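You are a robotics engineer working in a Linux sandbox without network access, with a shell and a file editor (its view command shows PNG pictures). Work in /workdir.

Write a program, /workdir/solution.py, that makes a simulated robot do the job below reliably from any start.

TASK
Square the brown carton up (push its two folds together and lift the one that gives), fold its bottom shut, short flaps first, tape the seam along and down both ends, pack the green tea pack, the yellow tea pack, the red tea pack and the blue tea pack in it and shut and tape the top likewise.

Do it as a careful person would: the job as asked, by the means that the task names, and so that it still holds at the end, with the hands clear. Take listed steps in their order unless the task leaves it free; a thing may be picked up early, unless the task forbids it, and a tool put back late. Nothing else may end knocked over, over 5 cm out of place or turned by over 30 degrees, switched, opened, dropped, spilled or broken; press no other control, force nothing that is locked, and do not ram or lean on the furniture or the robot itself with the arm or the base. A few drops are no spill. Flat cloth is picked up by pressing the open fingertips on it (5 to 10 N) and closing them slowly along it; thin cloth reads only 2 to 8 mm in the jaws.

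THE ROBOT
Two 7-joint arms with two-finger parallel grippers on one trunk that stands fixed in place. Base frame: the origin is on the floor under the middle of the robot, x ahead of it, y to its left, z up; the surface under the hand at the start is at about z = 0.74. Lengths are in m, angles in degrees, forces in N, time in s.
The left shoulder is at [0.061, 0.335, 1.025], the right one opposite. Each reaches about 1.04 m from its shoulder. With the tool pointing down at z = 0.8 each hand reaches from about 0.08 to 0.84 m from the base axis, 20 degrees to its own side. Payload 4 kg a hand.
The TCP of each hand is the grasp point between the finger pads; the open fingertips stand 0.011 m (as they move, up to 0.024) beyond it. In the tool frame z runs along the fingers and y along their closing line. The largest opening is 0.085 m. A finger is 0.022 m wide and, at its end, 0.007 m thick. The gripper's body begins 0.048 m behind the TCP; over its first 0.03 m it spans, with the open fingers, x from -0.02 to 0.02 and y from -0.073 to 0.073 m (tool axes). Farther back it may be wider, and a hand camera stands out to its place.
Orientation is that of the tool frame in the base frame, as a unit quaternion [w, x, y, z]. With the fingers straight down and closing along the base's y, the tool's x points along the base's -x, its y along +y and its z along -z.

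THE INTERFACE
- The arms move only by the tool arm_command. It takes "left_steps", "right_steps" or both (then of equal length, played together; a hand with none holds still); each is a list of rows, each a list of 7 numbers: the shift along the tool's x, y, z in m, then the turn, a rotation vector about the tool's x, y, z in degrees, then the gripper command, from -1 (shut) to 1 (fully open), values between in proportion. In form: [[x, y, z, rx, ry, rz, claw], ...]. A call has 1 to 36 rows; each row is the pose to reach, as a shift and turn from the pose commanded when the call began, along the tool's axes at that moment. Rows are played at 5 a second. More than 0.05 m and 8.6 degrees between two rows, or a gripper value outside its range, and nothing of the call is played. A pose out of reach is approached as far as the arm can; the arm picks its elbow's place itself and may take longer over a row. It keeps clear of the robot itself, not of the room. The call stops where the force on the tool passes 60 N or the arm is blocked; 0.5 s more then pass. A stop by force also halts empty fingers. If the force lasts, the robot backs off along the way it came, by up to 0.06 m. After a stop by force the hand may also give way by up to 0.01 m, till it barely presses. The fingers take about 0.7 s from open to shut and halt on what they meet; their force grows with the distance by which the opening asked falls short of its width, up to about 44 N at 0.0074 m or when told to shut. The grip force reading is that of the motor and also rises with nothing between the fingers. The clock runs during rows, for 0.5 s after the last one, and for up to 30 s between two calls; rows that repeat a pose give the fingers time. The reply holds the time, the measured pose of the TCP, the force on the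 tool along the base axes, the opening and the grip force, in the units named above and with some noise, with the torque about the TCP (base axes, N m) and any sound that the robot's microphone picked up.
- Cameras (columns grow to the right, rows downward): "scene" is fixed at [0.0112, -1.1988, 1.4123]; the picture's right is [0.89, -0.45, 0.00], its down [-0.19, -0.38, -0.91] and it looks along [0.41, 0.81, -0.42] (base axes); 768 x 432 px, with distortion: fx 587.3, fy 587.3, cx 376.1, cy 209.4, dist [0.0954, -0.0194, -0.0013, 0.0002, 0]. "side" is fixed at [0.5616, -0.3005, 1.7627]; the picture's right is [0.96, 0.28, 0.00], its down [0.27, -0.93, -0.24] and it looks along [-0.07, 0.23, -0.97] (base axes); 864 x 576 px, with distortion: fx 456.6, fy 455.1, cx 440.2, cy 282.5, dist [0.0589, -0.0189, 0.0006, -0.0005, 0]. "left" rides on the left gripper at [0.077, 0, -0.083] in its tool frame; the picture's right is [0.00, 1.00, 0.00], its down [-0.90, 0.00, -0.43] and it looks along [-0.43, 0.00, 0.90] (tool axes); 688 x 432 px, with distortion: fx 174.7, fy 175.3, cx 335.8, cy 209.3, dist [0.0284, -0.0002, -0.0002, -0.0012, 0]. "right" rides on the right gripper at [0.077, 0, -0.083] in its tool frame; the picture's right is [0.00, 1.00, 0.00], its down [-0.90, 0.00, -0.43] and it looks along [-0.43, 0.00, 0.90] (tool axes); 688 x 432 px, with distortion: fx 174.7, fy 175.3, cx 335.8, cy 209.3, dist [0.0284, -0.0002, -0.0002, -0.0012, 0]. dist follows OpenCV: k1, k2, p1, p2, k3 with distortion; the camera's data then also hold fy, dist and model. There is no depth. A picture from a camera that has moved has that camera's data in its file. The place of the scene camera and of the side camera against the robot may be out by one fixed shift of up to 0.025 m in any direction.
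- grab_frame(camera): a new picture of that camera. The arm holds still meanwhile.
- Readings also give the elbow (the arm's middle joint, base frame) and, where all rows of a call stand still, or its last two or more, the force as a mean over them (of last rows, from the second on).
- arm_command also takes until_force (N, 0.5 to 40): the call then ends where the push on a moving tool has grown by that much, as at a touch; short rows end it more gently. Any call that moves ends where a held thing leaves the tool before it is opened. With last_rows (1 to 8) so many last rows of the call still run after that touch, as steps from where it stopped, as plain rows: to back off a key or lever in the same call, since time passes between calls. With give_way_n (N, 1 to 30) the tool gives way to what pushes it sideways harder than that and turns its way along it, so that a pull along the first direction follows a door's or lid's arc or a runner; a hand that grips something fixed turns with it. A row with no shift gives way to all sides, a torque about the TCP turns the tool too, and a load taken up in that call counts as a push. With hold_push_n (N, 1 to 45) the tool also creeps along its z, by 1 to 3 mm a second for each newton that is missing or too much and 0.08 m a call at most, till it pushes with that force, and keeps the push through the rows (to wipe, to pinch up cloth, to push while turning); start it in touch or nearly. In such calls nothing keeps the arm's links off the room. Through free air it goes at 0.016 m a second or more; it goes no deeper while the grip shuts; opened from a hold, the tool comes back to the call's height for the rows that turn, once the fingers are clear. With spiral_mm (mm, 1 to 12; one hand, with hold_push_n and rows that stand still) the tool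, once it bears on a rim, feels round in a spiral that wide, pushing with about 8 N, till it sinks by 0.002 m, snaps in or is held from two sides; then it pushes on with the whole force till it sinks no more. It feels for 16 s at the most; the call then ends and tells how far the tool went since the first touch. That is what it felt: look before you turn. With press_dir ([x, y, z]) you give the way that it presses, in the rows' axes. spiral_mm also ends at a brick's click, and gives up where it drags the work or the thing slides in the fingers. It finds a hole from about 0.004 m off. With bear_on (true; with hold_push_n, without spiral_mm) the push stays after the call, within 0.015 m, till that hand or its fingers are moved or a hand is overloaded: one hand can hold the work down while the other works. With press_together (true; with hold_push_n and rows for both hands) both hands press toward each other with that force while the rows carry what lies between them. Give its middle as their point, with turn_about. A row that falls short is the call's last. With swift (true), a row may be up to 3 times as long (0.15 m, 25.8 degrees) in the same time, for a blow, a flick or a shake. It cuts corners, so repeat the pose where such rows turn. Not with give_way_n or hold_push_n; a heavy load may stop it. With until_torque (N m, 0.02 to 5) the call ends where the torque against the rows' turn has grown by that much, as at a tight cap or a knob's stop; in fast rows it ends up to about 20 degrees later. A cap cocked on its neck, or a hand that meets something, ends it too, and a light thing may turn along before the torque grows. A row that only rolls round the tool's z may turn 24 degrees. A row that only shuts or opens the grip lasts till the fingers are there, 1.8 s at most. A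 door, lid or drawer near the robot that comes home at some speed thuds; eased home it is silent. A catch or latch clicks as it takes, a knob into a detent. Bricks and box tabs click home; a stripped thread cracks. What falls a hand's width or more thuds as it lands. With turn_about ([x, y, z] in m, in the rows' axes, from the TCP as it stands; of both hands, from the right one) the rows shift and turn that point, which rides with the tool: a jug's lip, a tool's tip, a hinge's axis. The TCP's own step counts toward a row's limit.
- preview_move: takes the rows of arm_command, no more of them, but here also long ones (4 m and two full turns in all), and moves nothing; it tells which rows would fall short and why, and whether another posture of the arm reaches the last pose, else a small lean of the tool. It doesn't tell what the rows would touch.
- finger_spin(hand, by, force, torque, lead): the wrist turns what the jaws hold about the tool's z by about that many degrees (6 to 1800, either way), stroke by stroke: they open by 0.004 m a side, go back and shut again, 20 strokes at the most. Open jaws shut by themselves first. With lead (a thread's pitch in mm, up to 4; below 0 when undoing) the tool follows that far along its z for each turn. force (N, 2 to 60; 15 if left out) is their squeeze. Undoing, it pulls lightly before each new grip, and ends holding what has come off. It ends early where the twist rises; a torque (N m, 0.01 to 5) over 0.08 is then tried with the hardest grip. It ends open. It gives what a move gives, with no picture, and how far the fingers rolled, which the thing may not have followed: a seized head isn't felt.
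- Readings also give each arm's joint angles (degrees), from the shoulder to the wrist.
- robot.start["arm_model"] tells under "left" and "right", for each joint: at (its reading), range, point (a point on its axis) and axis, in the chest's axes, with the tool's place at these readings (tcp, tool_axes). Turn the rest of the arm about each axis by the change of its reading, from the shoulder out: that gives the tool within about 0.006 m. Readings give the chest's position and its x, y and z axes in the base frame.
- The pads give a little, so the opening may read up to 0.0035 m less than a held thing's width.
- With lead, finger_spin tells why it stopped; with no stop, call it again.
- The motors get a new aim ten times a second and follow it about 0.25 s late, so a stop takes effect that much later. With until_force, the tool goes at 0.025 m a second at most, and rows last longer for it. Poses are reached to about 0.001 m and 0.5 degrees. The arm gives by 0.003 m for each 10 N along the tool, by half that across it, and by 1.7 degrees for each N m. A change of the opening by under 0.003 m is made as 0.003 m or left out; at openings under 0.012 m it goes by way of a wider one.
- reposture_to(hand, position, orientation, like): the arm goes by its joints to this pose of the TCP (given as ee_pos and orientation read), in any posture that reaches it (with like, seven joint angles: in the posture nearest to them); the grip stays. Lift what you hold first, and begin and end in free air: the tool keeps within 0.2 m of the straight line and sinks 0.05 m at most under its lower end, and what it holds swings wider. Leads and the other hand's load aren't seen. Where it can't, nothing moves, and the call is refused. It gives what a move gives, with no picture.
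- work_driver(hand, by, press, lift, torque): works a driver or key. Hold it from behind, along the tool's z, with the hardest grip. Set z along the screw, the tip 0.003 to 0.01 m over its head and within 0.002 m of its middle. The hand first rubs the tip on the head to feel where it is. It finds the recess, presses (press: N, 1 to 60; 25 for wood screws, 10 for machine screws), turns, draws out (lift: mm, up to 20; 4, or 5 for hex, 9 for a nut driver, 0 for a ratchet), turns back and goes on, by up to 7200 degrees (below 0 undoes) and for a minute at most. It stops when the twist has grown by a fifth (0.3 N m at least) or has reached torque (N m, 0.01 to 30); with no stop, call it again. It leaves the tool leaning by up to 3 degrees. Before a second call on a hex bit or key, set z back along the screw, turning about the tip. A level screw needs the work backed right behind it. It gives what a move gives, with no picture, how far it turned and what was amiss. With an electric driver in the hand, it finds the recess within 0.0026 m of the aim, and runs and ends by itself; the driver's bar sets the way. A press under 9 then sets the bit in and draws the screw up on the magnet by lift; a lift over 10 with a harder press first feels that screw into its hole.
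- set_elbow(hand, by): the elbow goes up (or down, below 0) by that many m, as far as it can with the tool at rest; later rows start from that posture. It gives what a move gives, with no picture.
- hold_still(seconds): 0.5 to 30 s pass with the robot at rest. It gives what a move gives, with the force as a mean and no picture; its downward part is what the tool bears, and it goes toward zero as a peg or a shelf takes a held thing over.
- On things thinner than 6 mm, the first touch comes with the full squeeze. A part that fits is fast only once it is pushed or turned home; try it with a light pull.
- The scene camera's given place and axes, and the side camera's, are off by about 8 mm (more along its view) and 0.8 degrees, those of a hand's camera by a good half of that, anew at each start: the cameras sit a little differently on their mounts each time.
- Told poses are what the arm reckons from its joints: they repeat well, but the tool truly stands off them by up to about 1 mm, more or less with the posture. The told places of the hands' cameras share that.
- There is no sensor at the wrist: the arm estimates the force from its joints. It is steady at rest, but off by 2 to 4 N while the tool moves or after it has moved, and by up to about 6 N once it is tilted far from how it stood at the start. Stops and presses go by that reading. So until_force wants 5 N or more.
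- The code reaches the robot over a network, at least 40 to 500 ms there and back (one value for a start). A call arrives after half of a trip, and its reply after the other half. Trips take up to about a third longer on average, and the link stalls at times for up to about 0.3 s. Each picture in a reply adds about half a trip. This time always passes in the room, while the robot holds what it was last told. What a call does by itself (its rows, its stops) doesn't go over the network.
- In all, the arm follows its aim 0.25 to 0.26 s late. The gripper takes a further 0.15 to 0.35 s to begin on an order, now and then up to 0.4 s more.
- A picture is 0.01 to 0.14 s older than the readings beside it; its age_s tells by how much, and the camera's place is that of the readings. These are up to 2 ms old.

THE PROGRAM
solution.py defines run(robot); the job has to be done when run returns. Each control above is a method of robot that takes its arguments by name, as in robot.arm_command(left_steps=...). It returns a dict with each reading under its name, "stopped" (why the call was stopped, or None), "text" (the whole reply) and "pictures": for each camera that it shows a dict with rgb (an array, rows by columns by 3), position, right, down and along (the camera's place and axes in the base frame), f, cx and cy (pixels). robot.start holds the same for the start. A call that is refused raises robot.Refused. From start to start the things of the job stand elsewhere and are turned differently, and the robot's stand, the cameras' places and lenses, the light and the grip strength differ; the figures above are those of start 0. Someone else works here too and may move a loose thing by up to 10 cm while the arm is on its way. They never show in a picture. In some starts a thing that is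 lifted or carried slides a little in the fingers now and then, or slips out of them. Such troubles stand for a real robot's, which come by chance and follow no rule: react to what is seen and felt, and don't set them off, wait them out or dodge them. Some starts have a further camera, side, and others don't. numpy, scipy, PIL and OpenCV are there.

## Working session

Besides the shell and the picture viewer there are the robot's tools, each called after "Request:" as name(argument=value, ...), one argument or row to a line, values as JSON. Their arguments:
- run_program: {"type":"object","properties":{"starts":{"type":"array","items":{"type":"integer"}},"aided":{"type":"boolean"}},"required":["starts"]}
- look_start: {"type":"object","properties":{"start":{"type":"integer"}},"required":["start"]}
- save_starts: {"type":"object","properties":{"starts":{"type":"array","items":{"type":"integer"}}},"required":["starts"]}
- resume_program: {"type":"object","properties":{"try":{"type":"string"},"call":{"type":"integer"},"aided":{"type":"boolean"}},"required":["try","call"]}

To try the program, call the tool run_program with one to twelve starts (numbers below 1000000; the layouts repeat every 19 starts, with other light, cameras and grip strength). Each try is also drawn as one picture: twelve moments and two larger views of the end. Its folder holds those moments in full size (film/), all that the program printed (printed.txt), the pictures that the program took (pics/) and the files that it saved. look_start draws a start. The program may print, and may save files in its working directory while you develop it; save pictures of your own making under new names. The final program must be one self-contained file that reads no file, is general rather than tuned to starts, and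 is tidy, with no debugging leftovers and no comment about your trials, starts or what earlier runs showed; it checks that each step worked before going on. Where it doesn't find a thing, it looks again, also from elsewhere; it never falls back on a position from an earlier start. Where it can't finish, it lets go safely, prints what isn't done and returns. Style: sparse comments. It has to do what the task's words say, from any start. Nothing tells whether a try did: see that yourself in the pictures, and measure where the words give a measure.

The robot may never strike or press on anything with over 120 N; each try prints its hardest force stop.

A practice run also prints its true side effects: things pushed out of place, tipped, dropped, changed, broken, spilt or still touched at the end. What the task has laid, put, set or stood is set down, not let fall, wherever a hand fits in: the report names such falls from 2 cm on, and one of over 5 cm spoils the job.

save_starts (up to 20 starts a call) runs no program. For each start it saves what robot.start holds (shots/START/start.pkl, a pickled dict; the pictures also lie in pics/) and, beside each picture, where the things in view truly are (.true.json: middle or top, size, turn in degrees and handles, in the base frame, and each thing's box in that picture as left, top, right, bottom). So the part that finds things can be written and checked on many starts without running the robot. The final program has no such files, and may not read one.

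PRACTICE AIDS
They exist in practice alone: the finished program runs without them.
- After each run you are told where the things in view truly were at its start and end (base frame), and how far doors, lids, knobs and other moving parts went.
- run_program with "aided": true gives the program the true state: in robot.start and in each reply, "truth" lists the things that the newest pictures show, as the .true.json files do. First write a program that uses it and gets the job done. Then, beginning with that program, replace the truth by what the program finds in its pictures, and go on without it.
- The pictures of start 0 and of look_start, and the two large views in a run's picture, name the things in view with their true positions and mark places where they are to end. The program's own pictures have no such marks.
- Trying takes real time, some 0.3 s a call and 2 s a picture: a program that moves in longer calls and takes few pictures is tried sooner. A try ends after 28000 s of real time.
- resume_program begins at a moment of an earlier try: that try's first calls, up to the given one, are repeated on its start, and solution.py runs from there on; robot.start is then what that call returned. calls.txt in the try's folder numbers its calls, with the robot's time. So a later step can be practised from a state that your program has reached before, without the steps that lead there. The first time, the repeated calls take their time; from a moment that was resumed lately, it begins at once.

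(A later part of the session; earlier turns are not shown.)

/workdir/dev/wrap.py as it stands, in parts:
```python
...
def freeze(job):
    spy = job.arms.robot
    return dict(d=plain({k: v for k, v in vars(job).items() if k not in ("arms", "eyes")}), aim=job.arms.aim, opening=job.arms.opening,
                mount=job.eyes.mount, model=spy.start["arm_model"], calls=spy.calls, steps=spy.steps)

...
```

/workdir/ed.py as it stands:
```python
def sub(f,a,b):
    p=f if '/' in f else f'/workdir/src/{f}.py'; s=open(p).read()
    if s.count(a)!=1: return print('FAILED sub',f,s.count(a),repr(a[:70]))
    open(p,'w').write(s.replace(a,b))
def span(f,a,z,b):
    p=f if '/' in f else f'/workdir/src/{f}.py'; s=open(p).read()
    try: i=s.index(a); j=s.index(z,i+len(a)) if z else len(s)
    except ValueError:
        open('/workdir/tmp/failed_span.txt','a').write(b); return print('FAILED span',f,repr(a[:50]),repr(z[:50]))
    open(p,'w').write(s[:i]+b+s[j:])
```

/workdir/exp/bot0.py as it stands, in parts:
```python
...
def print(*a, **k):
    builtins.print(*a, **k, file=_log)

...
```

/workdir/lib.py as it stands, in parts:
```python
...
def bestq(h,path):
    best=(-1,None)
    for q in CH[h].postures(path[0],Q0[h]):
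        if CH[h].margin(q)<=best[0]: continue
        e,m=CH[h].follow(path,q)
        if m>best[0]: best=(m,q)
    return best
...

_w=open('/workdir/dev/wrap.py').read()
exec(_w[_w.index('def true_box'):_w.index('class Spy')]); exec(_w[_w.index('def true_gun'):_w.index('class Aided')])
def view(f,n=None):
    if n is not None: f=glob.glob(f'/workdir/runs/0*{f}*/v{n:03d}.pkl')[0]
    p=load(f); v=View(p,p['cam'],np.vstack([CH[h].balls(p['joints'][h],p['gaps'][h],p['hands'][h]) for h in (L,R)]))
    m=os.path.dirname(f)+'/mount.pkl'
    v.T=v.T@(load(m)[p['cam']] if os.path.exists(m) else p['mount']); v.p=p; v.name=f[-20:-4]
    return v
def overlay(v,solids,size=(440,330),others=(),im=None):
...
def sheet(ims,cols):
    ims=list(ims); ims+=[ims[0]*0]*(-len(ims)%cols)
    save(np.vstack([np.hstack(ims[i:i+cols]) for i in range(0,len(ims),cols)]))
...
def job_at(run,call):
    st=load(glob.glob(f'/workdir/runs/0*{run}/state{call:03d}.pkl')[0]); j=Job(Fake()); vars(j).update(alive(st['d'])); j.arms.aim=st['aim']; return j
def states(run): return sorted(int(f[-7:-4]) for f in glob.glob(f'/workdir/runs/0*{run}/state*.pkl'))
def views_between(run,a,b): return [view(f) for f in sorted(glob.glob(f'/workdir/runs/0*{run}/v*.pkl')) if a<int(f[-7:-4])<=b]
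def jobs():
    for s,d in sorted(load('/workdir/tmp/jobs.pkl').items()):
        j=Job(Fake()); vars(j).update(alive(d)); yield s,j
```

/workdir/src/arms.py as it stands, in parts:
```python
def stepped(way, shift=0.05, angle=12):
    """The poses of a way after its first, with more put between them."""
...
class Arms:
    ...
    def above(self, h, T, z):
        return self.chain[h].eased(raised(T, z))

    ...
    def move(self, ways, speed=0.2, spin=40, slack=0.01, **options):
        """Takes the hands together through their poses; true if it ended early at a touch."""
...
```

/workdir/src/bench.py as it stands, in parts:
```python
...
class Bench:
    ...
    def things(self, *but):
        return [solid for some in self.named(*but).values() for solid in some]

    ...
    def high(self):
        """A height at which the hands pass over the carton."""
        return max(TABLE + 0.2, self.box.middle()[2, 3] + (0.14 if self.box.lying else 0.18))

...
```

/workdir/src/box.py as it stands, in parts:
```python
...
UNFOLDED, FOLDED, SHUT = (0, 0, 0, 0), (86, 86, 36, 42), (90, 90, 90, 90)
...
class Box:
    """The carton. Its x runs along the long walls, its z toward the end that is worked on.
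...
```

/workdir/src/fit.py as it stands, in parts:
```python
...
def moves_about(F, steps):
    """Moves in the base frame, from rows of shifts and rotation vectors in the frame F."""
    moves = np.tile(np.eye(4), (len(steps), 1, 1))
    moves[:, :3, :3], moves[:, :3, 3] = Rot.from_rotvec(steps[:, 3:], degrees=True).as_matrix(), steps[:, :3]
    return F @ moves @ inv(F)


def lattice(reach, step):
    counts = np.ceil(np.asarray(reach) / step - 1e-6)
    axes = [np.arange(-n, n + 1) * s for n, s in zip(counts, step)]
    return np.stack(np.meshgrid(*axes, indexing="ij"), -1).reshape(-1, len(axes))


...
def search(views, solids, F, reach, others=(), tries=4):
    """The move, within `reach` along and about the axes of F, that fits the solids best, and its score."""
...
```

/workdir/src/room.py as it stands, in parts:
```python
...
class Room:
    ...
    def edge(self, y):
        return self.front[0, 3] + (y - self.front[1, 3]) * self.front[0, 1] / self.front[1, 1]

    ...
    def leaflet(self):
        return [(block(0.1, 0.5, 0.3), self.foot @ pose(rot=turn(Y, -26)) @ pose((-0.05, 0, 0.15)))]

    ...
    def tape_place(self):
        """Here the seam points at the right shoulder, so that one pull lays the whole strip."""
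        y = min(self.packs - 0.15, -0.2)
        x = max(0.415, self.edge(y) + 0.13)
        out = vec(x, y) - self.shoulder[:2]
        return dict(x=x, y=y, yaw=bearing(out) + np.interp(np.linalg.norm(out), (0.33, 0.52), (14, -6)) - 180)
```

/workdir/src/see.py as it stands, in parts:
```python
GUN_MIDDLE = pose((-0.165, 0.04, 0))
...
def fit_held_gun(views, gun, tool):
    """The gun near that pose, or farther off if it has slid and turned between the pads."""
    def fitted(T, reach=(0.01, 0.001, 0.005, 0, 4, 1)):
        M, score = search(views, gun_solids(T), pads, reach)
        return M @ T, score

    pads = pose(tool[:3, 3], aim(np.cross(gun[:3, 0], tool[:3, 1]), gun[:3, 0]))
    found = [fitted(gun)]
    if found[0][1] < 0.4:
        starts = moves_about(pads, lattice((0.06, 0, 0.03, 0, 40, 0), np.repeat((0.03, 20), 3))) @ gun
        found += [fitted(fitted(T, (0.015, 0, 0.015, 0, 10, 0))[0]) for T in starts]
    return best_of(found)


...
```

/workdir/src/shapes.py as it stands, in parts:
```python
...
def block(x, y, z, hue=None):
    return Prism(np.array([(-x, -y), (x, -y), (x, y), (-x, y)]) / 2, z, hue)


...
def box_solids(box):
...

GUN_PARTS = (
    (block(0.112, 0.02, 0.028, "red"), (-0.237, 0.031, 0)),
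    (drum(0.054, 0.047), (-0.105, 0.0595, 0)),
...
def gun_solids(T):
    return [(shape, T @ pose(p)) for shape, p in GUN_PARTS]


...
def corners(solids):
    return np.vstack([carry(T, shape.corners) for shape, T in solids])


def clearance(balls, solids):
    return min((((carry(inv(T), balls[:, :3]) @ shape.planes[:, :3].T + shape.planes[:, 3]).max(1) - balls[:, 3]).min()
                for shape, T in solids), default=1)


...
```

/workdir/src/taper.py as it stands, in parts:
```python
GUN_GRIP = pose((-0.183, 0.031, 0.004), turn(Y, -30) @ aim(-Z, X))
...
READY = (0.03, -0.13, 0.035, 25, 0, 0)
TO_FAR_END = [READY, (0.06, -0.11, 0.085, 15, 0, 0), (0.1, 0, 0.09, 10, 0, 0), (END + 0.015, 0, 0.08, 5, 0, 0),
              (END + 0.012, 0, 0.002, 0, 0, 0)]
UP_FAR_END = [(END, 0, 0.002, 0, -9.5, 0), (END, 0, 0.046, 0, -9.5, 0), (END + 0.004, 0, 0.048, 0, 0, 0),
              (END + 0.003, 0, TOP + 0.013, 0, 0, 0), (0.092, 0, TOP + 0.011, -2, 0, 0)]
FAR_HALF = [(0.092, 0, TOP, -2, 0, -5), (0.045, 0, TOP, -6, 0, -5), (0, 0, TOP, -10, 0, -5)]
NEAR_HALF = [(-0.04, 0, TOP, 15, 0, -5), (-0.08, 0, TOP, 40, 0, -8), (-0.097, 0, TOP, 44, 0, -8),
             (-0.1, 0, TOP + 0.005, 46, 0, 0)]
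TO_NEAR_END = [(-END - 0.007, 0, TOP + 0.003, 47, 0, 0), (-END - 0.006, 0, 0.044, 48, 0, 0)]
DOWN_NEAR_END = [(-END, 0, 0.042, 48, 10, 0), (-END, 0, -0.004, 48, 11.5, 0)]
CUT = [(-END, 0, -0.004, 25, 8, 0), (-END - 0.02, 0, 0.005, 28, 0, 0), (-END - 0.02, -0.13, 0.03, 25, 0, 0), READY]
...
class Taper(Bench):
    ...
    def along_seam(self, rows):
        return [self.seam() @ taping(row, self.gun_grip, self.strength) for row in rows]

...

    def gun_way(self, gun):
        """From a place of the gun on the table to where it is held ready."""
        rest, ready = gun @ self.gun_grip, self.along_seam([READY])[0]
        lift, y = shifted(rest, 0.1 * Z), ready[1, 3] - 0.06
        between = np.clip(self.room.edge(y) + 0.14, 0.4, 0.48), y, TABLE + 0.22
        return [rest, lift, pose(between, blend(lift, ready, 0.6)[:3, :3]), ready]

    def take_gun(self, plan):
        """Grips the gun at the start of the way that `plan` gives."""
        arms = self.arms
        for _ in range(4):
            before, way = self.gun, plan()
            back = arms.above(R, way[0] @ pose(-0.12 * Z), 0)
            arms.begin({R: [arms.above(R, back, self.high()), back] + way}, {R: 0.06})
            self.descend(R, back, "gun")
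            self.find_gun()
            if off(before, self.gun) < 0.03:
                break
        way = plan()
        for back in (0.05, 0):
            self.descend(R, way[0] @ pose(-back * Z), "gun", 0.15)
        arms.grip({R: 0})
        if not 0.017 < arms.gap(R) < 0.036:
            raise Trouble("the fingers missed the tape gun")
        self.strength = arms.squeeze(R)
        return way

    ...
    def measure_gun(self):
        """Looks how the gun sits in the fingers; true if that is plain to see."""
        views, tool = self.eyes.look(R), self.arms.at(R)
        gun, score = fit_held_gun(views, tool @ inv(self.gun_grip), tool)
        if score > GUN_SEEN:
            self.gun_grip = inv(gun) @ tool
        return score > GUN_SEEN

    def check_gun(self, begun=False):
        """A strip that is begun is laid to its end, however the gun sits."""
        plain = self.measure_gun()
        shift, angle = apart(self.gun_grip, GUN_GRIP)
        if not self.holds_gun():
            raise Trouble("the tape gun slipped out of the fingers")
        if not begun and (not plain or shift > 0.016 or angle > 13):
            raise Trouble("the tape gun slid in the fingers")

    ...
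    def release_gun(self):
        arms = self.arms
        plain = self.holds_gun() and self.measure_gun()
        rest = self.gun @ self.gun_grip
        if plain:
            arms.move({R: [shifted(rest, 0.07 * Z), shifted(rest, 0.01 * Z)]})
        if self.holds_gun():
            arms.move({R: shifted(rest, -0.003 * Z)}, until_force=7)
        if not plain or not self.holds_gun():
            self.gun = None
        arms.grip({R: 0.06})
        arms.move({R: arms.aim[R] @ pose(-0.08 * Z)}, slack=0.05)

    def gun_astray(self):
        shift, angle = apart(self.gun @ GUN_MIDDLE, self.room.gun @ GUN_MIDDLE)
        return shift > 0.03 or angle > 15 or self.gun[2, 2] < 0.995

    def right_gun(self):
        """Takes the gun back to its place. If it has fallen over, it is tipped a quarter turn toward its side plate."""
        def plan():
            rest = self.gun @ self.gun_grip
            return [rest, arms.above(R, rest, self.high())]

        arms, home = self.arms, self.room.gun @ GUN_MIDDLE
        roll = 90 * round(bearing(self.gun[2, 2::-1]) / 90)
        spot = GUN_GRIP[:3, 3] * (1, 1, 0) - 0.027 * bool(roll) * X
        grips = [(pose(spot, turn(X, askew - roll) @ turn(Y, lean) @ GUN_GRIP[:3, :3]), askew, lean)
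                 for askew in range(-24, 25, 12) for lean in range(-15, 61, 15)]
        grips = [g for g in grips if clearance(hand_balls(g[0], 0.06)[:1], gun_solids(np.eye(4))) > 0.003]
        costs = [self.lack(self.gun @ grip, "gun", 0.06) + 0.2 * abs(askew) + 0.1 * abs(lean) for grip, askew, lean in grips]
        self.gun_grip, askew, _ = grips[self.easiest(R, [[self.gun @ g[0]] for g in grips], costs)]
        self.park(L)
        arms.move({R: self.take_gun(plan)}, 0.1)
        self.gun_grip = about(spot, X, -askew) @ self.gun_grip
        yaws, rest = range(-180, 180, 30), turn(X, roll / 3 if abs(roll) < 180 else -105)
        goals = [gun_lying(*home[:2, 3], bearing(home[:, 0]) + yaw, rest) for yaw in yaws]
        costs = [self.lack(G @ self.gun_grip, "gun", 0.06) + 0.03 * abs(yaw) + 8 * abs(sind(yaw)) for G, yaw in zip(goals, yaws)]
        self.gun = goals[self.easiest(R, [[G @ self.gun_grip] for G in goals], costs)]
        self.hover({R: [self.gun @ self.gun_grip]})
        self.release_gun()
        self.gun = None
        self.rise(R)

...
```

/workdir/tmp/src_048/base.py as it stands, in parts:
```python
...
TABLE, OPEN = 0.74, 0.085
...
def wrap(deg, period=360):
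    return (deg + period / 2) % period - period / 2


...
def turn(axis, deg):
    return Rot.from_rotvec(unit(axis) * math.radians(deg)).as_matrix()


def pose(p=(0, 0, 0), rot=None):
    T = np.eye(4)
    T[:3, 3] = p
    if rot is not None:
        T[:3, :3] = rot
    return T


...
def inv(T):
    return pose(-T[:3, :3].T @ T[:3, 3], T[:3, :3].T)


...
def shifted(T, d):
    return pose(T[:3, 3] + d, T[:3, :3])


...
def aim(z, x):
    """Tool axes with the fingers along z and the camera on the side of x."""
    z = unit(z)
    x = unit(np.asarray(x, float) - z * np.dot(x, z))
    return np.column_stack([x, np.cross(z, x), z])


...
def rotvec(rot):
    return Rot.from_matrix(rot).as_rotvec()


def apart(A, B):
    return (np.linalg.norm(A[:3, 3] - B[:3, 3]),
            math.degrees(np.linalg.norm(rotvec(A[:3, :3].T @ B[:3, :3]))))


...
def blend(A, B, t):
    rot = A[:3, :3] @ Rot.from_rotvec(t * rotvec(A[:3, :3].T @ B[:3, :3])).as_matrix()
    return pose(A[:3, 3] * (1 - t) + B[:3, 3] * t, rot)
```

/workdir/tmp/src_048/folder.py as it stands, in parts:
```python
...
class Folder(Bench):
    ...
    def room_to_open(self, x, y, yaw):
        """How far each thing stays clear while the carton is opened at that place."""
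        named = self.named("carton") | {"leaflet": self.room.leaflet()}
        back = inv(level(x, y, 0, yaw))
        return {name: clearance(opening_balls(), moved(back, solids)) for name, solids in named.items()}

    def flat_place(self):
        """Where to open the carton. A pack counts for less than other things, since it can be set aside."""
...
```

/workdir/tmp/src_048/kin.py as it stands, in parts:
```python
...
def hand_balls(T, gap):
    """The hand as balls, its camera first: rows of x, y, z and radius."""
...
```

```bash
cd /workdir; cat > /tmp/e.py <<'E'
from ed import *
sub('dev/wrap.py','if k not in ("arms", "eyes")}','if k not in ("arms", "eyes", "sighting")}')
E
PYTHONPATH=. python3 /tmp/e.py; ./lg 61_start48 110 134 130 | sed 's/; *the commanded.*//' | cut -c1-130; cat > tmp/t.py <<'E'
from lib import *
J=job_at('61_start60',19); p=J.flat_place(); print(p,{k:round(v,3) for k,v in J.room_to_open(**p).items()})
print(states('61_start60'))
ims=[cv2.resize(view('61_start48',n).rgb,(430,270)) for n in (113,116,119,124) if glob.glob(f'/workdir/runs/061_start48/v{n}.pkl')]
ims+=[cv2.resize(v.rgb,(430,270)) for v in views_between('61_start60',20,44) if v.hand==R]
sheet(ims,3)
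E
./py tmp/t.py
```

```text
110 take_gun:14 R:F1,2,0 g21.9 s23 | 0.415 -0.202 y-150.9
111 tape:21 R:F-3,1,-4 g21.9 
~ held gun True 0.46 [ 0.5  0.6 -1.1] [ 0.  -3.9  1.2]
114 tape:23 R:F0,1,2 g23.1 >heard: thud
~ held gun False 0.17 [ 0.5  0.6 -1.1] [ 0.  -3.9  1.2]
117 tape:38 R:F0,1,-5 g21.9 | 0.415 -0.202 y-150.8
118 tape:41 L:e0,0,-50 F0,-2,-2 g74.4 | 0.415 -0.202 y-150.8 w89.9 f[87 87 51 51] >stop3l left-tool
119 tape:41 L:F2,-1,-2 g74.4 R:F-1,1,-4 g21.9 
~ held gun False 0.15 [ 0.5  0.6 -1.1] [ 0.  -3.9  1.2]
122 lay_gun:10 R:F0,1,-2 g21.9 | 0.376 -0.228 y-165.8 w89.9 f[87 87 51 51]
~ held gun True 0.23 [-99.3   0.5 -15.8] [ -0.  -25.1  -0.4]
125 release_gun:5 R:e0,0,2 F-2,0,6 g21.9 
126 release_gun:7 R:e-1,0,9 F1,0,2 g21.9 >stop1r touch
127 release_gun:10 R:F0,-1,2 g60.9 s0 
128 release_gun:11 R:F-1,0,-1 g60.9 
!! tape the tape gun slid in the fingers
129 let_go:4 L:F1,-2,-2 g85.2 s0 R:F-1,0,-1 g81.6 s0 
130 let_go:5 L:F1,-2,-2 g85.2 R:F1,-1,0 g81.6 
131 let_go:7 L:F2,-1,-1 g85.2 R:e0,1,-2 F1,-1,1 g81.6 
== 8 tape call 131 cpu 51
132 park:2 R:e1,0,-2 F2,-1,0 g81.6 
133 approach:5 L:F1,-2,-1 g75.3 
~ box 0.34 0.376 -0.227 y-165.8  err 0.0 -1.2 y-0.0 w0.1
!! tape things are not as the last step should have left themTraceback (most recent call last):
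  File "/workdir/tmp/t.py", line 2, in <module>
    J=job_at('61_start60',19); p=J.flat_place(); print(p,{k:round(v,3) for k,v in J.room_to_open(**p).items()})
  File "/workdir/lib.py", line 92, in job_at
    st=load(glob.glob(f'/workdir/runs/0*{run}/state{call:03d}.pkl')[0]); j=Job(Fake()); vars(j).update(alive(st['d'])); j.arms.aim=st['aim']; return j
            ~~~~~~~~~~~~~~~~~~~~~~~~~~~~~~~~~~~~~~~~~~~~~~~~~~~~~~~^^^
IndexError: list index out of range
```

View /workdir/tmp/a.png

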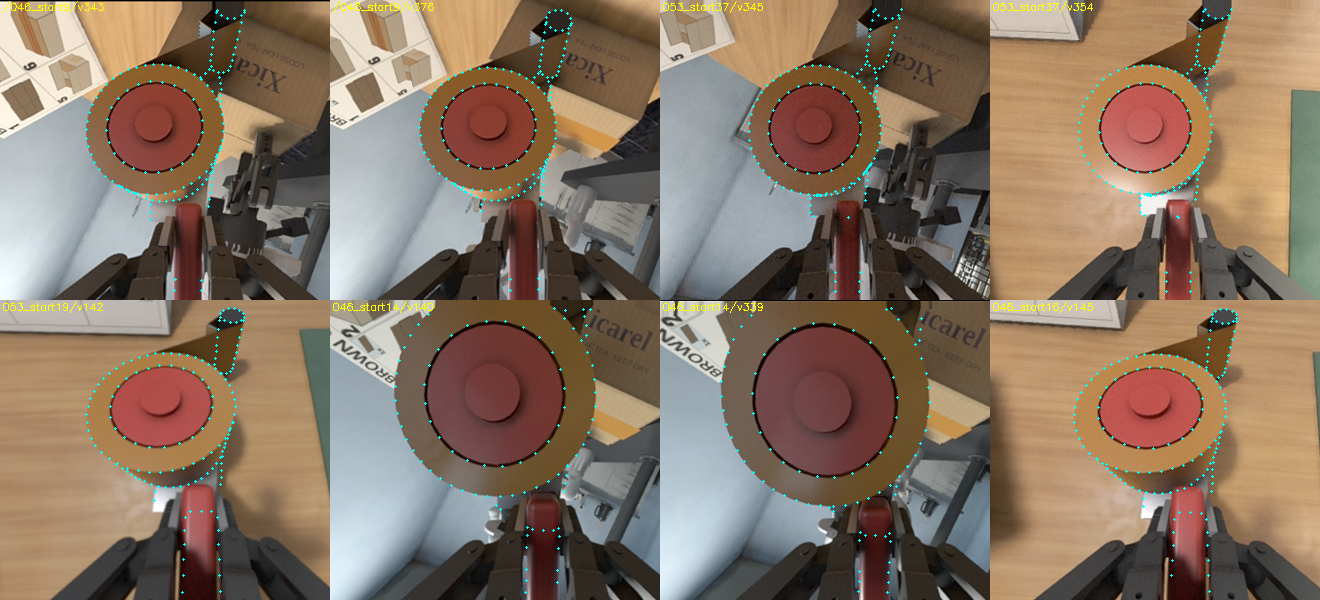

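```bash
cd /workdir; cat > tmp/t.py <<'E'
from lib import *
np.seterr(all='ignore')
st=states('61_start60'); print(st)
J=job_at('61_start60',st[1]); p=J.flat_place(); print(p,{k:round(v,3) for k,v in J.room_to_open(**p).items()})
ims=[]
for n in (116,121,124):
    v=[view('61_start48',n)]
    tool=v[0].p['hands'][R]; T=tool@inv(GUN_GRIP); F=pose(tool[:3, 3], aim(np.cross(T[:3, 0], tool[:3, 1]), T[:3, 0]))
    res=[]
    for x,z,a in lattice((0.06,0.03,60),(0.03,0.03,20)):
        G=tool@inv(shifted(GUN_GRIP,(x-0.05,0,z))@pose(rot=turn(Y,a)))
        F=pose(tool[:3, 3], aim(np.cross(G[:3, 0], tool[:3, 1]), G[:3, 0]))
        for reach in ((0.015,0,0.015,0,10,0),(0.004,0.001,0.004,1,3,1)):
            M,s=search(v,gun_solids(G),F,reach); G=M@G
        res.append((G,s))
    res.sort(key=lambda r:-r[1])
    print(n,*['%.2f %s %s'%(s,(1000*(inv(G)@tool-GUN_GRIP)[:3,3]).round(),np.degrees(rotvec((inv(G)@tool@inv(GUN_GRIP))[:3,:3])).round()) for G,s in res[:2]])
    ims.append(overlay(v[0],gun_solids(res[0][0]),(380,240)))
ims+=[cv2.resize(v.rgb,(380,240)) for v in views_between('61_start60',20,44) if v.hand==R]
sheet(ims,3)
E
./py tmp/t.py
```

```text
[0, 22, 30, 39, 52, 62, 81, 92, 157, 166, 179, 189, 209]
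{'x': np.float64(0.4168523071777003), 'y': np.float64(-0.22002740447735356), 'yaw': np.float64(-105.0)} {'green': np.float64(0.007), 'yellow': np.float64(0.053), 'red': np.float64(0.016), 'blue': np.float64(0.108), 'gun': np.float64(0.007), 'leaflet': np.float64(0.152)}
116 0.26 [-115.   -0.   -7.] [-3. -6.  2.] 0.25 [-115.   -0.    1.] [-0.  5.  2.]
121 0.49 [-120.    0.   -3.] [-0. -7.  0.] 0.49 [-120.    0.   -2.] [-1. -7.  0.]
124 0.50 [-117.    1.   -4.] [ -0. -24.  -0.] 0.49 [-118.    1.   -4.] [ -0. -24.  -0.]
```

View /workdir/tmp/a.png

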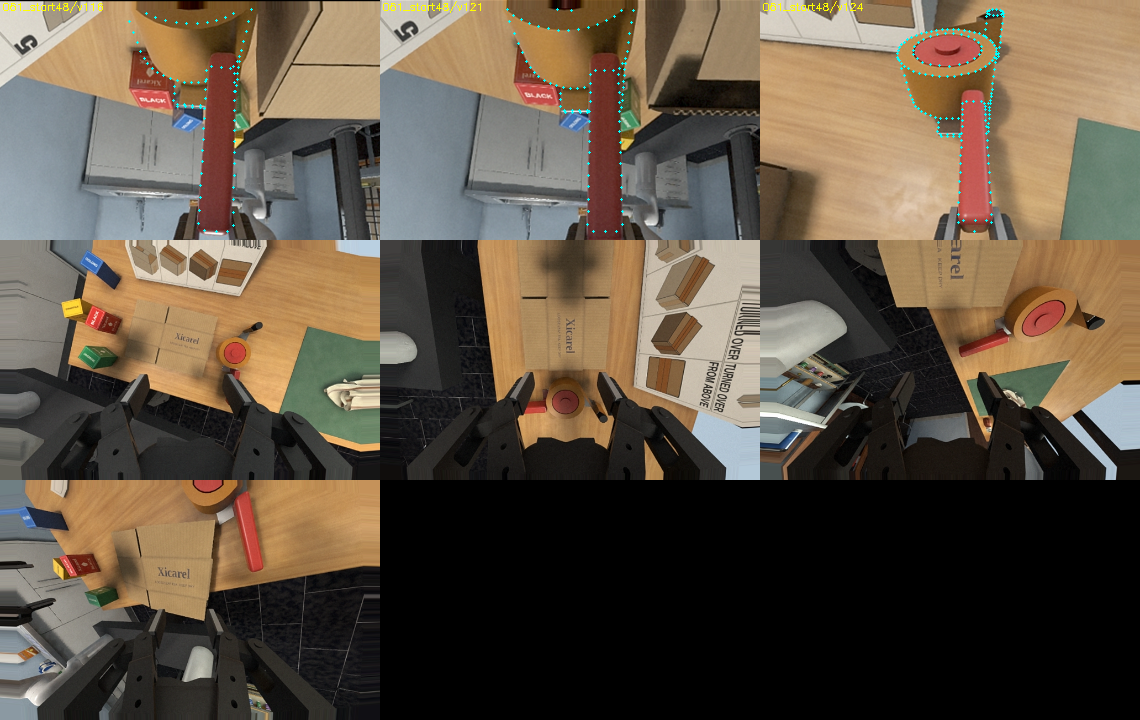

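```bash
cd /workdir; cat > /tmp/e.py <<'E'
from ed import *
sub('see','''        starts = moves_about(pads, lattice((0.06, 0, 0.03, 0, 40, 0), np.repeat((0.03, 20), 3))) @ gun
''','''        slides = lattice((0.06, 0, 0.03, 0, 40, 0), np.repeat((0.03, 20), 3))
        slides[:, 0] += (inv(gun) @ tool)[0, 3] - HANDLE[0]
        starts = moves_about(pads, slides) @ gun
''')
sub('shapes','''GUN_PARTS = (
    (block(0.112, 0.02, 0.028, "red"), (-0.237, 0.031, 0)),''','''HANDLE = (-0.237, 0.031, 0)
GUN_PARTS = (
    (block(0.112, 0.02, 0.028, "red"), HANDLE),''')
span('taper','    def gun_astray(self):','    def right_gun','''    def gun_astray(self):
        """Whether the gun has fallen over, or has left its place and could go back to it."""
        shift, angle = apart(self.gun @ GUN_MIDDLE, self.room.gun @ GUN_MIDDLE)
        home = np.pad(corners(gun_solids(self.room.gun)), ((0, 0), (0, 1)))
        return self.gun[2, 2] < 0.99 or (shift > 0.035 or angle > 18) and clearance(home, self.things("gun")) > 0.01

''')
E
PYTHONPATH=. python3 /tmp/e.py; cat > tmp/t.py <<'E'
from lib import *
def low(J,clear):
    way=J.gun_way(J.gun)
    mid=stepped([way[0],pose((*way[2][:2,3],way[2][2,3]),way[2][:3,:3]),way[3]],0.1,25)
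    out=[shifted(T,(TABLE+clear-corners(gun_solids(T@inv(J.gun_grip)))[:,2].min())*Z) for T in way[:1]+mid]
    return [way[0]]+out+[way[3]]
strip = TO_FAR_END + UP_FAR_END + FAR_HALF + NEAR_HALF + TO_NEAR_END + DOWN_NEAR_END + CUT
for s,J in jobs():
    o=[]
    for sealed in (False,True):
        J.box=Box(**J.room.tape_place(),wall=90,flaps=FOLDED,lying=False,sealed=sealed)
        for way in (J.gun_way(J.gun),low(J,0.05)):
            back=way[0]@pose(-0.12*Z)
            full=[J.arms.above(R,back,J.high()),back]+way+J.along_seam(strip)+way[::-1]
            m=bestq(R,full[:1]+stepped(full))[0]
            P=np.vstack([np.pad(corners(gun_solids(T@inv(GUN_GRIP))),((0,0),(0,1))) for T in stepped(way,0.02,5)])
            H=np.vstack([hand_balls(T,0.022) for T in stepped(way[1:],0.02,5)])
            o.append('m%3d leaf%4d box%3d hz%3d'%(m,1000*clearance(P,J.room.leaflet()),1000*clearance(np.vstack([P,H]),box_solids(J.box)),1000*((H[:,2]-H[:,3]).min()-TABLE)))
    print(s,*o,sep=' | ')
print([round(T[2,3]-TABLE,2) for T in way])
E
./py tmp/t.py
```

```text
1 | m 10 leaf  96 box 24 hz111 | m 10 leaf  94 box 23 hz 63 | m 12 leaf  96 box 24 hz111 | m 12 leaf  94 box 22 hz 63
2 | m 14 leaf  67 box 24 hz111 | m 14 leaf  63 box 23 hz 62 | m 15 leaf  67 box 24 hz111 | m 15 leaf  63 box 22 hz 62
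3 | m 13 leaf 107 box 24 hz111 | m 13 leaf 105 box 23 hz 65 | m 13 leaf 107 box 24 hz111 | m 13 leaf 105 box 22 hz 65
4 | m 10 leaf   4 box 24 hz111 | m 10 leaf   4 box 23 hz 63 | m 11 leaf   4 box 24 hz111 | m 11 leaf   4 box 22 hz 63
5 | m  9 leaf 135 box 24 hz111 | m  9 leaf 135 box 23 hz 66 | m 12 leaf 135 box 24 hz111 | m 12 leaf 135 box 22 hz 66
6 | m 15 leaf  83 box 24 hz111 | m 15 leaf  73 box 23 hz 63 | m 18 leaf  83 box 24 hz111 | m 18 leaf  73 box 22 hz 63
7 | m 11 leaf  73 box 24 hz111 | m 11 leaf  73 box 23 hz 66 | m 11 leaf  73 box 24 hz111 | m 11 leaf  73 box 22 hz 66
8 | m 13 leaf  81 box 24 hz111 | m 13 leaf  80 box 23 hz 66 | m 15 leaf  81 box 24 hz111 | m 15 leaf  80 box 22 hz 66
9 | m 10 leaf  90 box 24 hz111 | m 10 leaf  89 box 23 hz 63 | m 11 leaf  90 box 24 hz111 | m 11 leaf  89 box 22 hz 63
12 | m 15 leaf  85 box 24 hz111 | m 15 leaf  84 box 23 hz 64 | m 17 leaf  85 box 24 hz111 | m 17 leaf  84 box 22 hz 64
13 | m 14 leaf  49 box 24 hz111 | m 14 leaf  47 box 23 hz 66 | m 14 leaf  49 box 24 hz111 | m 14 leaf  47 box 22 hz 66
14 | m 13 leaf  98 box 24 hz110 | m 14 leaf  96 box 23 hz 62 | m 17 leaf  98 box 24 hz110 | m 17 leaf  96 box 22 hz 62
15 | m 15 leaf  45 box 24 hz111 | m 15 leaf  34 box 23 hz 63 | m 18 leaf  45 box 24 hz111 | m 18 leaf  34 box 22 hz 63
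16 | m 11 leaf  84 box 24 hz111 | m 11 leaf  77 box 23 hz 66 | m 11 leaf  84 box 24 hz111 | m 11 leaf  77 box 22 hz 66
[np.float64(0.03), np.float64(0.08), np.float64(0.13), np.float64(0.18), np.float64(0.21), np.float64(0.24), np.float64(0.24), np.float64(0.27)]
```

```bash
cd /workdir; cat > /tmp/e.py <<'E'
from ed import *
span('taper','    def gun_way(self, gun):','    def take_gun','''    def gun_way(self, gun, height=0.05):
        """From a place of the gun on the table to where it is held ready; it is carried low, clear of the edge."""
        def low(T):
            return shifted(T, (TABLE + height - corners(gun_solids(T @ inv(self.gun_grip)))[:, 2].min()) * Z)

        rest, ready = gun @ self.gun_grip, self.along_seam([READY])[0]
        y = ready[1, 3] - 0.06
        between = pose((np.clip(self.room.edge(y) + 0.14, 0.4, 0.48), y, TABLE + 0.22), blend(rest, ready, 0.6)[:3, :3])
        return [rest, *map(low, [rest, *stepped([rest, between, ready], 0.1, 25)]), ready]

''')
sub('taper','''            self.measure_gun()
            way = self.gun_way(self.gun)[:0:-1]
''','''            way = self.gun_way(self.gun, 0.05 if self.measure_gun() else 0.15)[:0:-1]
''')
sub('taper','arms.move({R: [shifted(rest, 0.07 * Z), shifted(rest, 0.01 * Z)]})','arms.move({R: [shifted(rest, 0.05 * Z), shifted(rest, 0.01 * Z)]})')
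E
PYTHONPATH=. python3 /tmp/e.py; cat > tmp/t.py <<'E'
from lib import *
np.seterr(all='ignore')
for run,n in [('46_start9',343),('53_start37',345),('53_start19',142),('46_start14',339),('61_start48',116),('61_start48',121),('61_start48',124)]:
    v=[view(run,n)]
    tool=v[0].p['hands'][R]; G,s=fit_held_gun(v,tool@inv(GUN_GRIP),tool)
    print(run,n,'%.2f %s %s'%(s,(1000*(inv(G)@tool-GUN_GRIP)[:3,3]).round(),np.degrees(rotvec((inv(G)@tool@inv(GUN_GRIP))[:3,:3])).round()))
for s,J in jobs():
    J.gun=shifted(J.gun,0.05*Y); print(J.gun_astray(),end=' ')
    J.box=Box(**J.room.tape_place(),wall=90,flaps=FOLDED,lying=False); print(J.gun_astray(),len(J.gun_way(J.gun)),end='; ')
E
./py tmp/t.py; ./mk
```

```text
46_start9 343 0.48 [-10.   2.  25.] [-0. -2.  1.]
53_start37 345 0.48 [-6.  1. 28.] [-0.  0.  1.]
53_start19 142 0.52 [-6.  3. -4.] [  0. -15.  -0.]
46_start14 339 0.45 [ 2.  1. -0.] [ 0. 12.  1.]
61_start48 116 0.26 [-114.    0.  -10.] [-0. -9.  3.]
61_start48 121 0.48 [-119.    0.   -3.] [-0. -7.  0.]
61_start48 124 0.50 [-117.    1.   -5.] [ -0. -24.   0.]
True True 8; True True 8; True True 8; True True 8; True True 8; True True 8; True True 8; True True 8; True True 8; True True 8; True True 8; True True 8; True True 8; True True 8; 
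```

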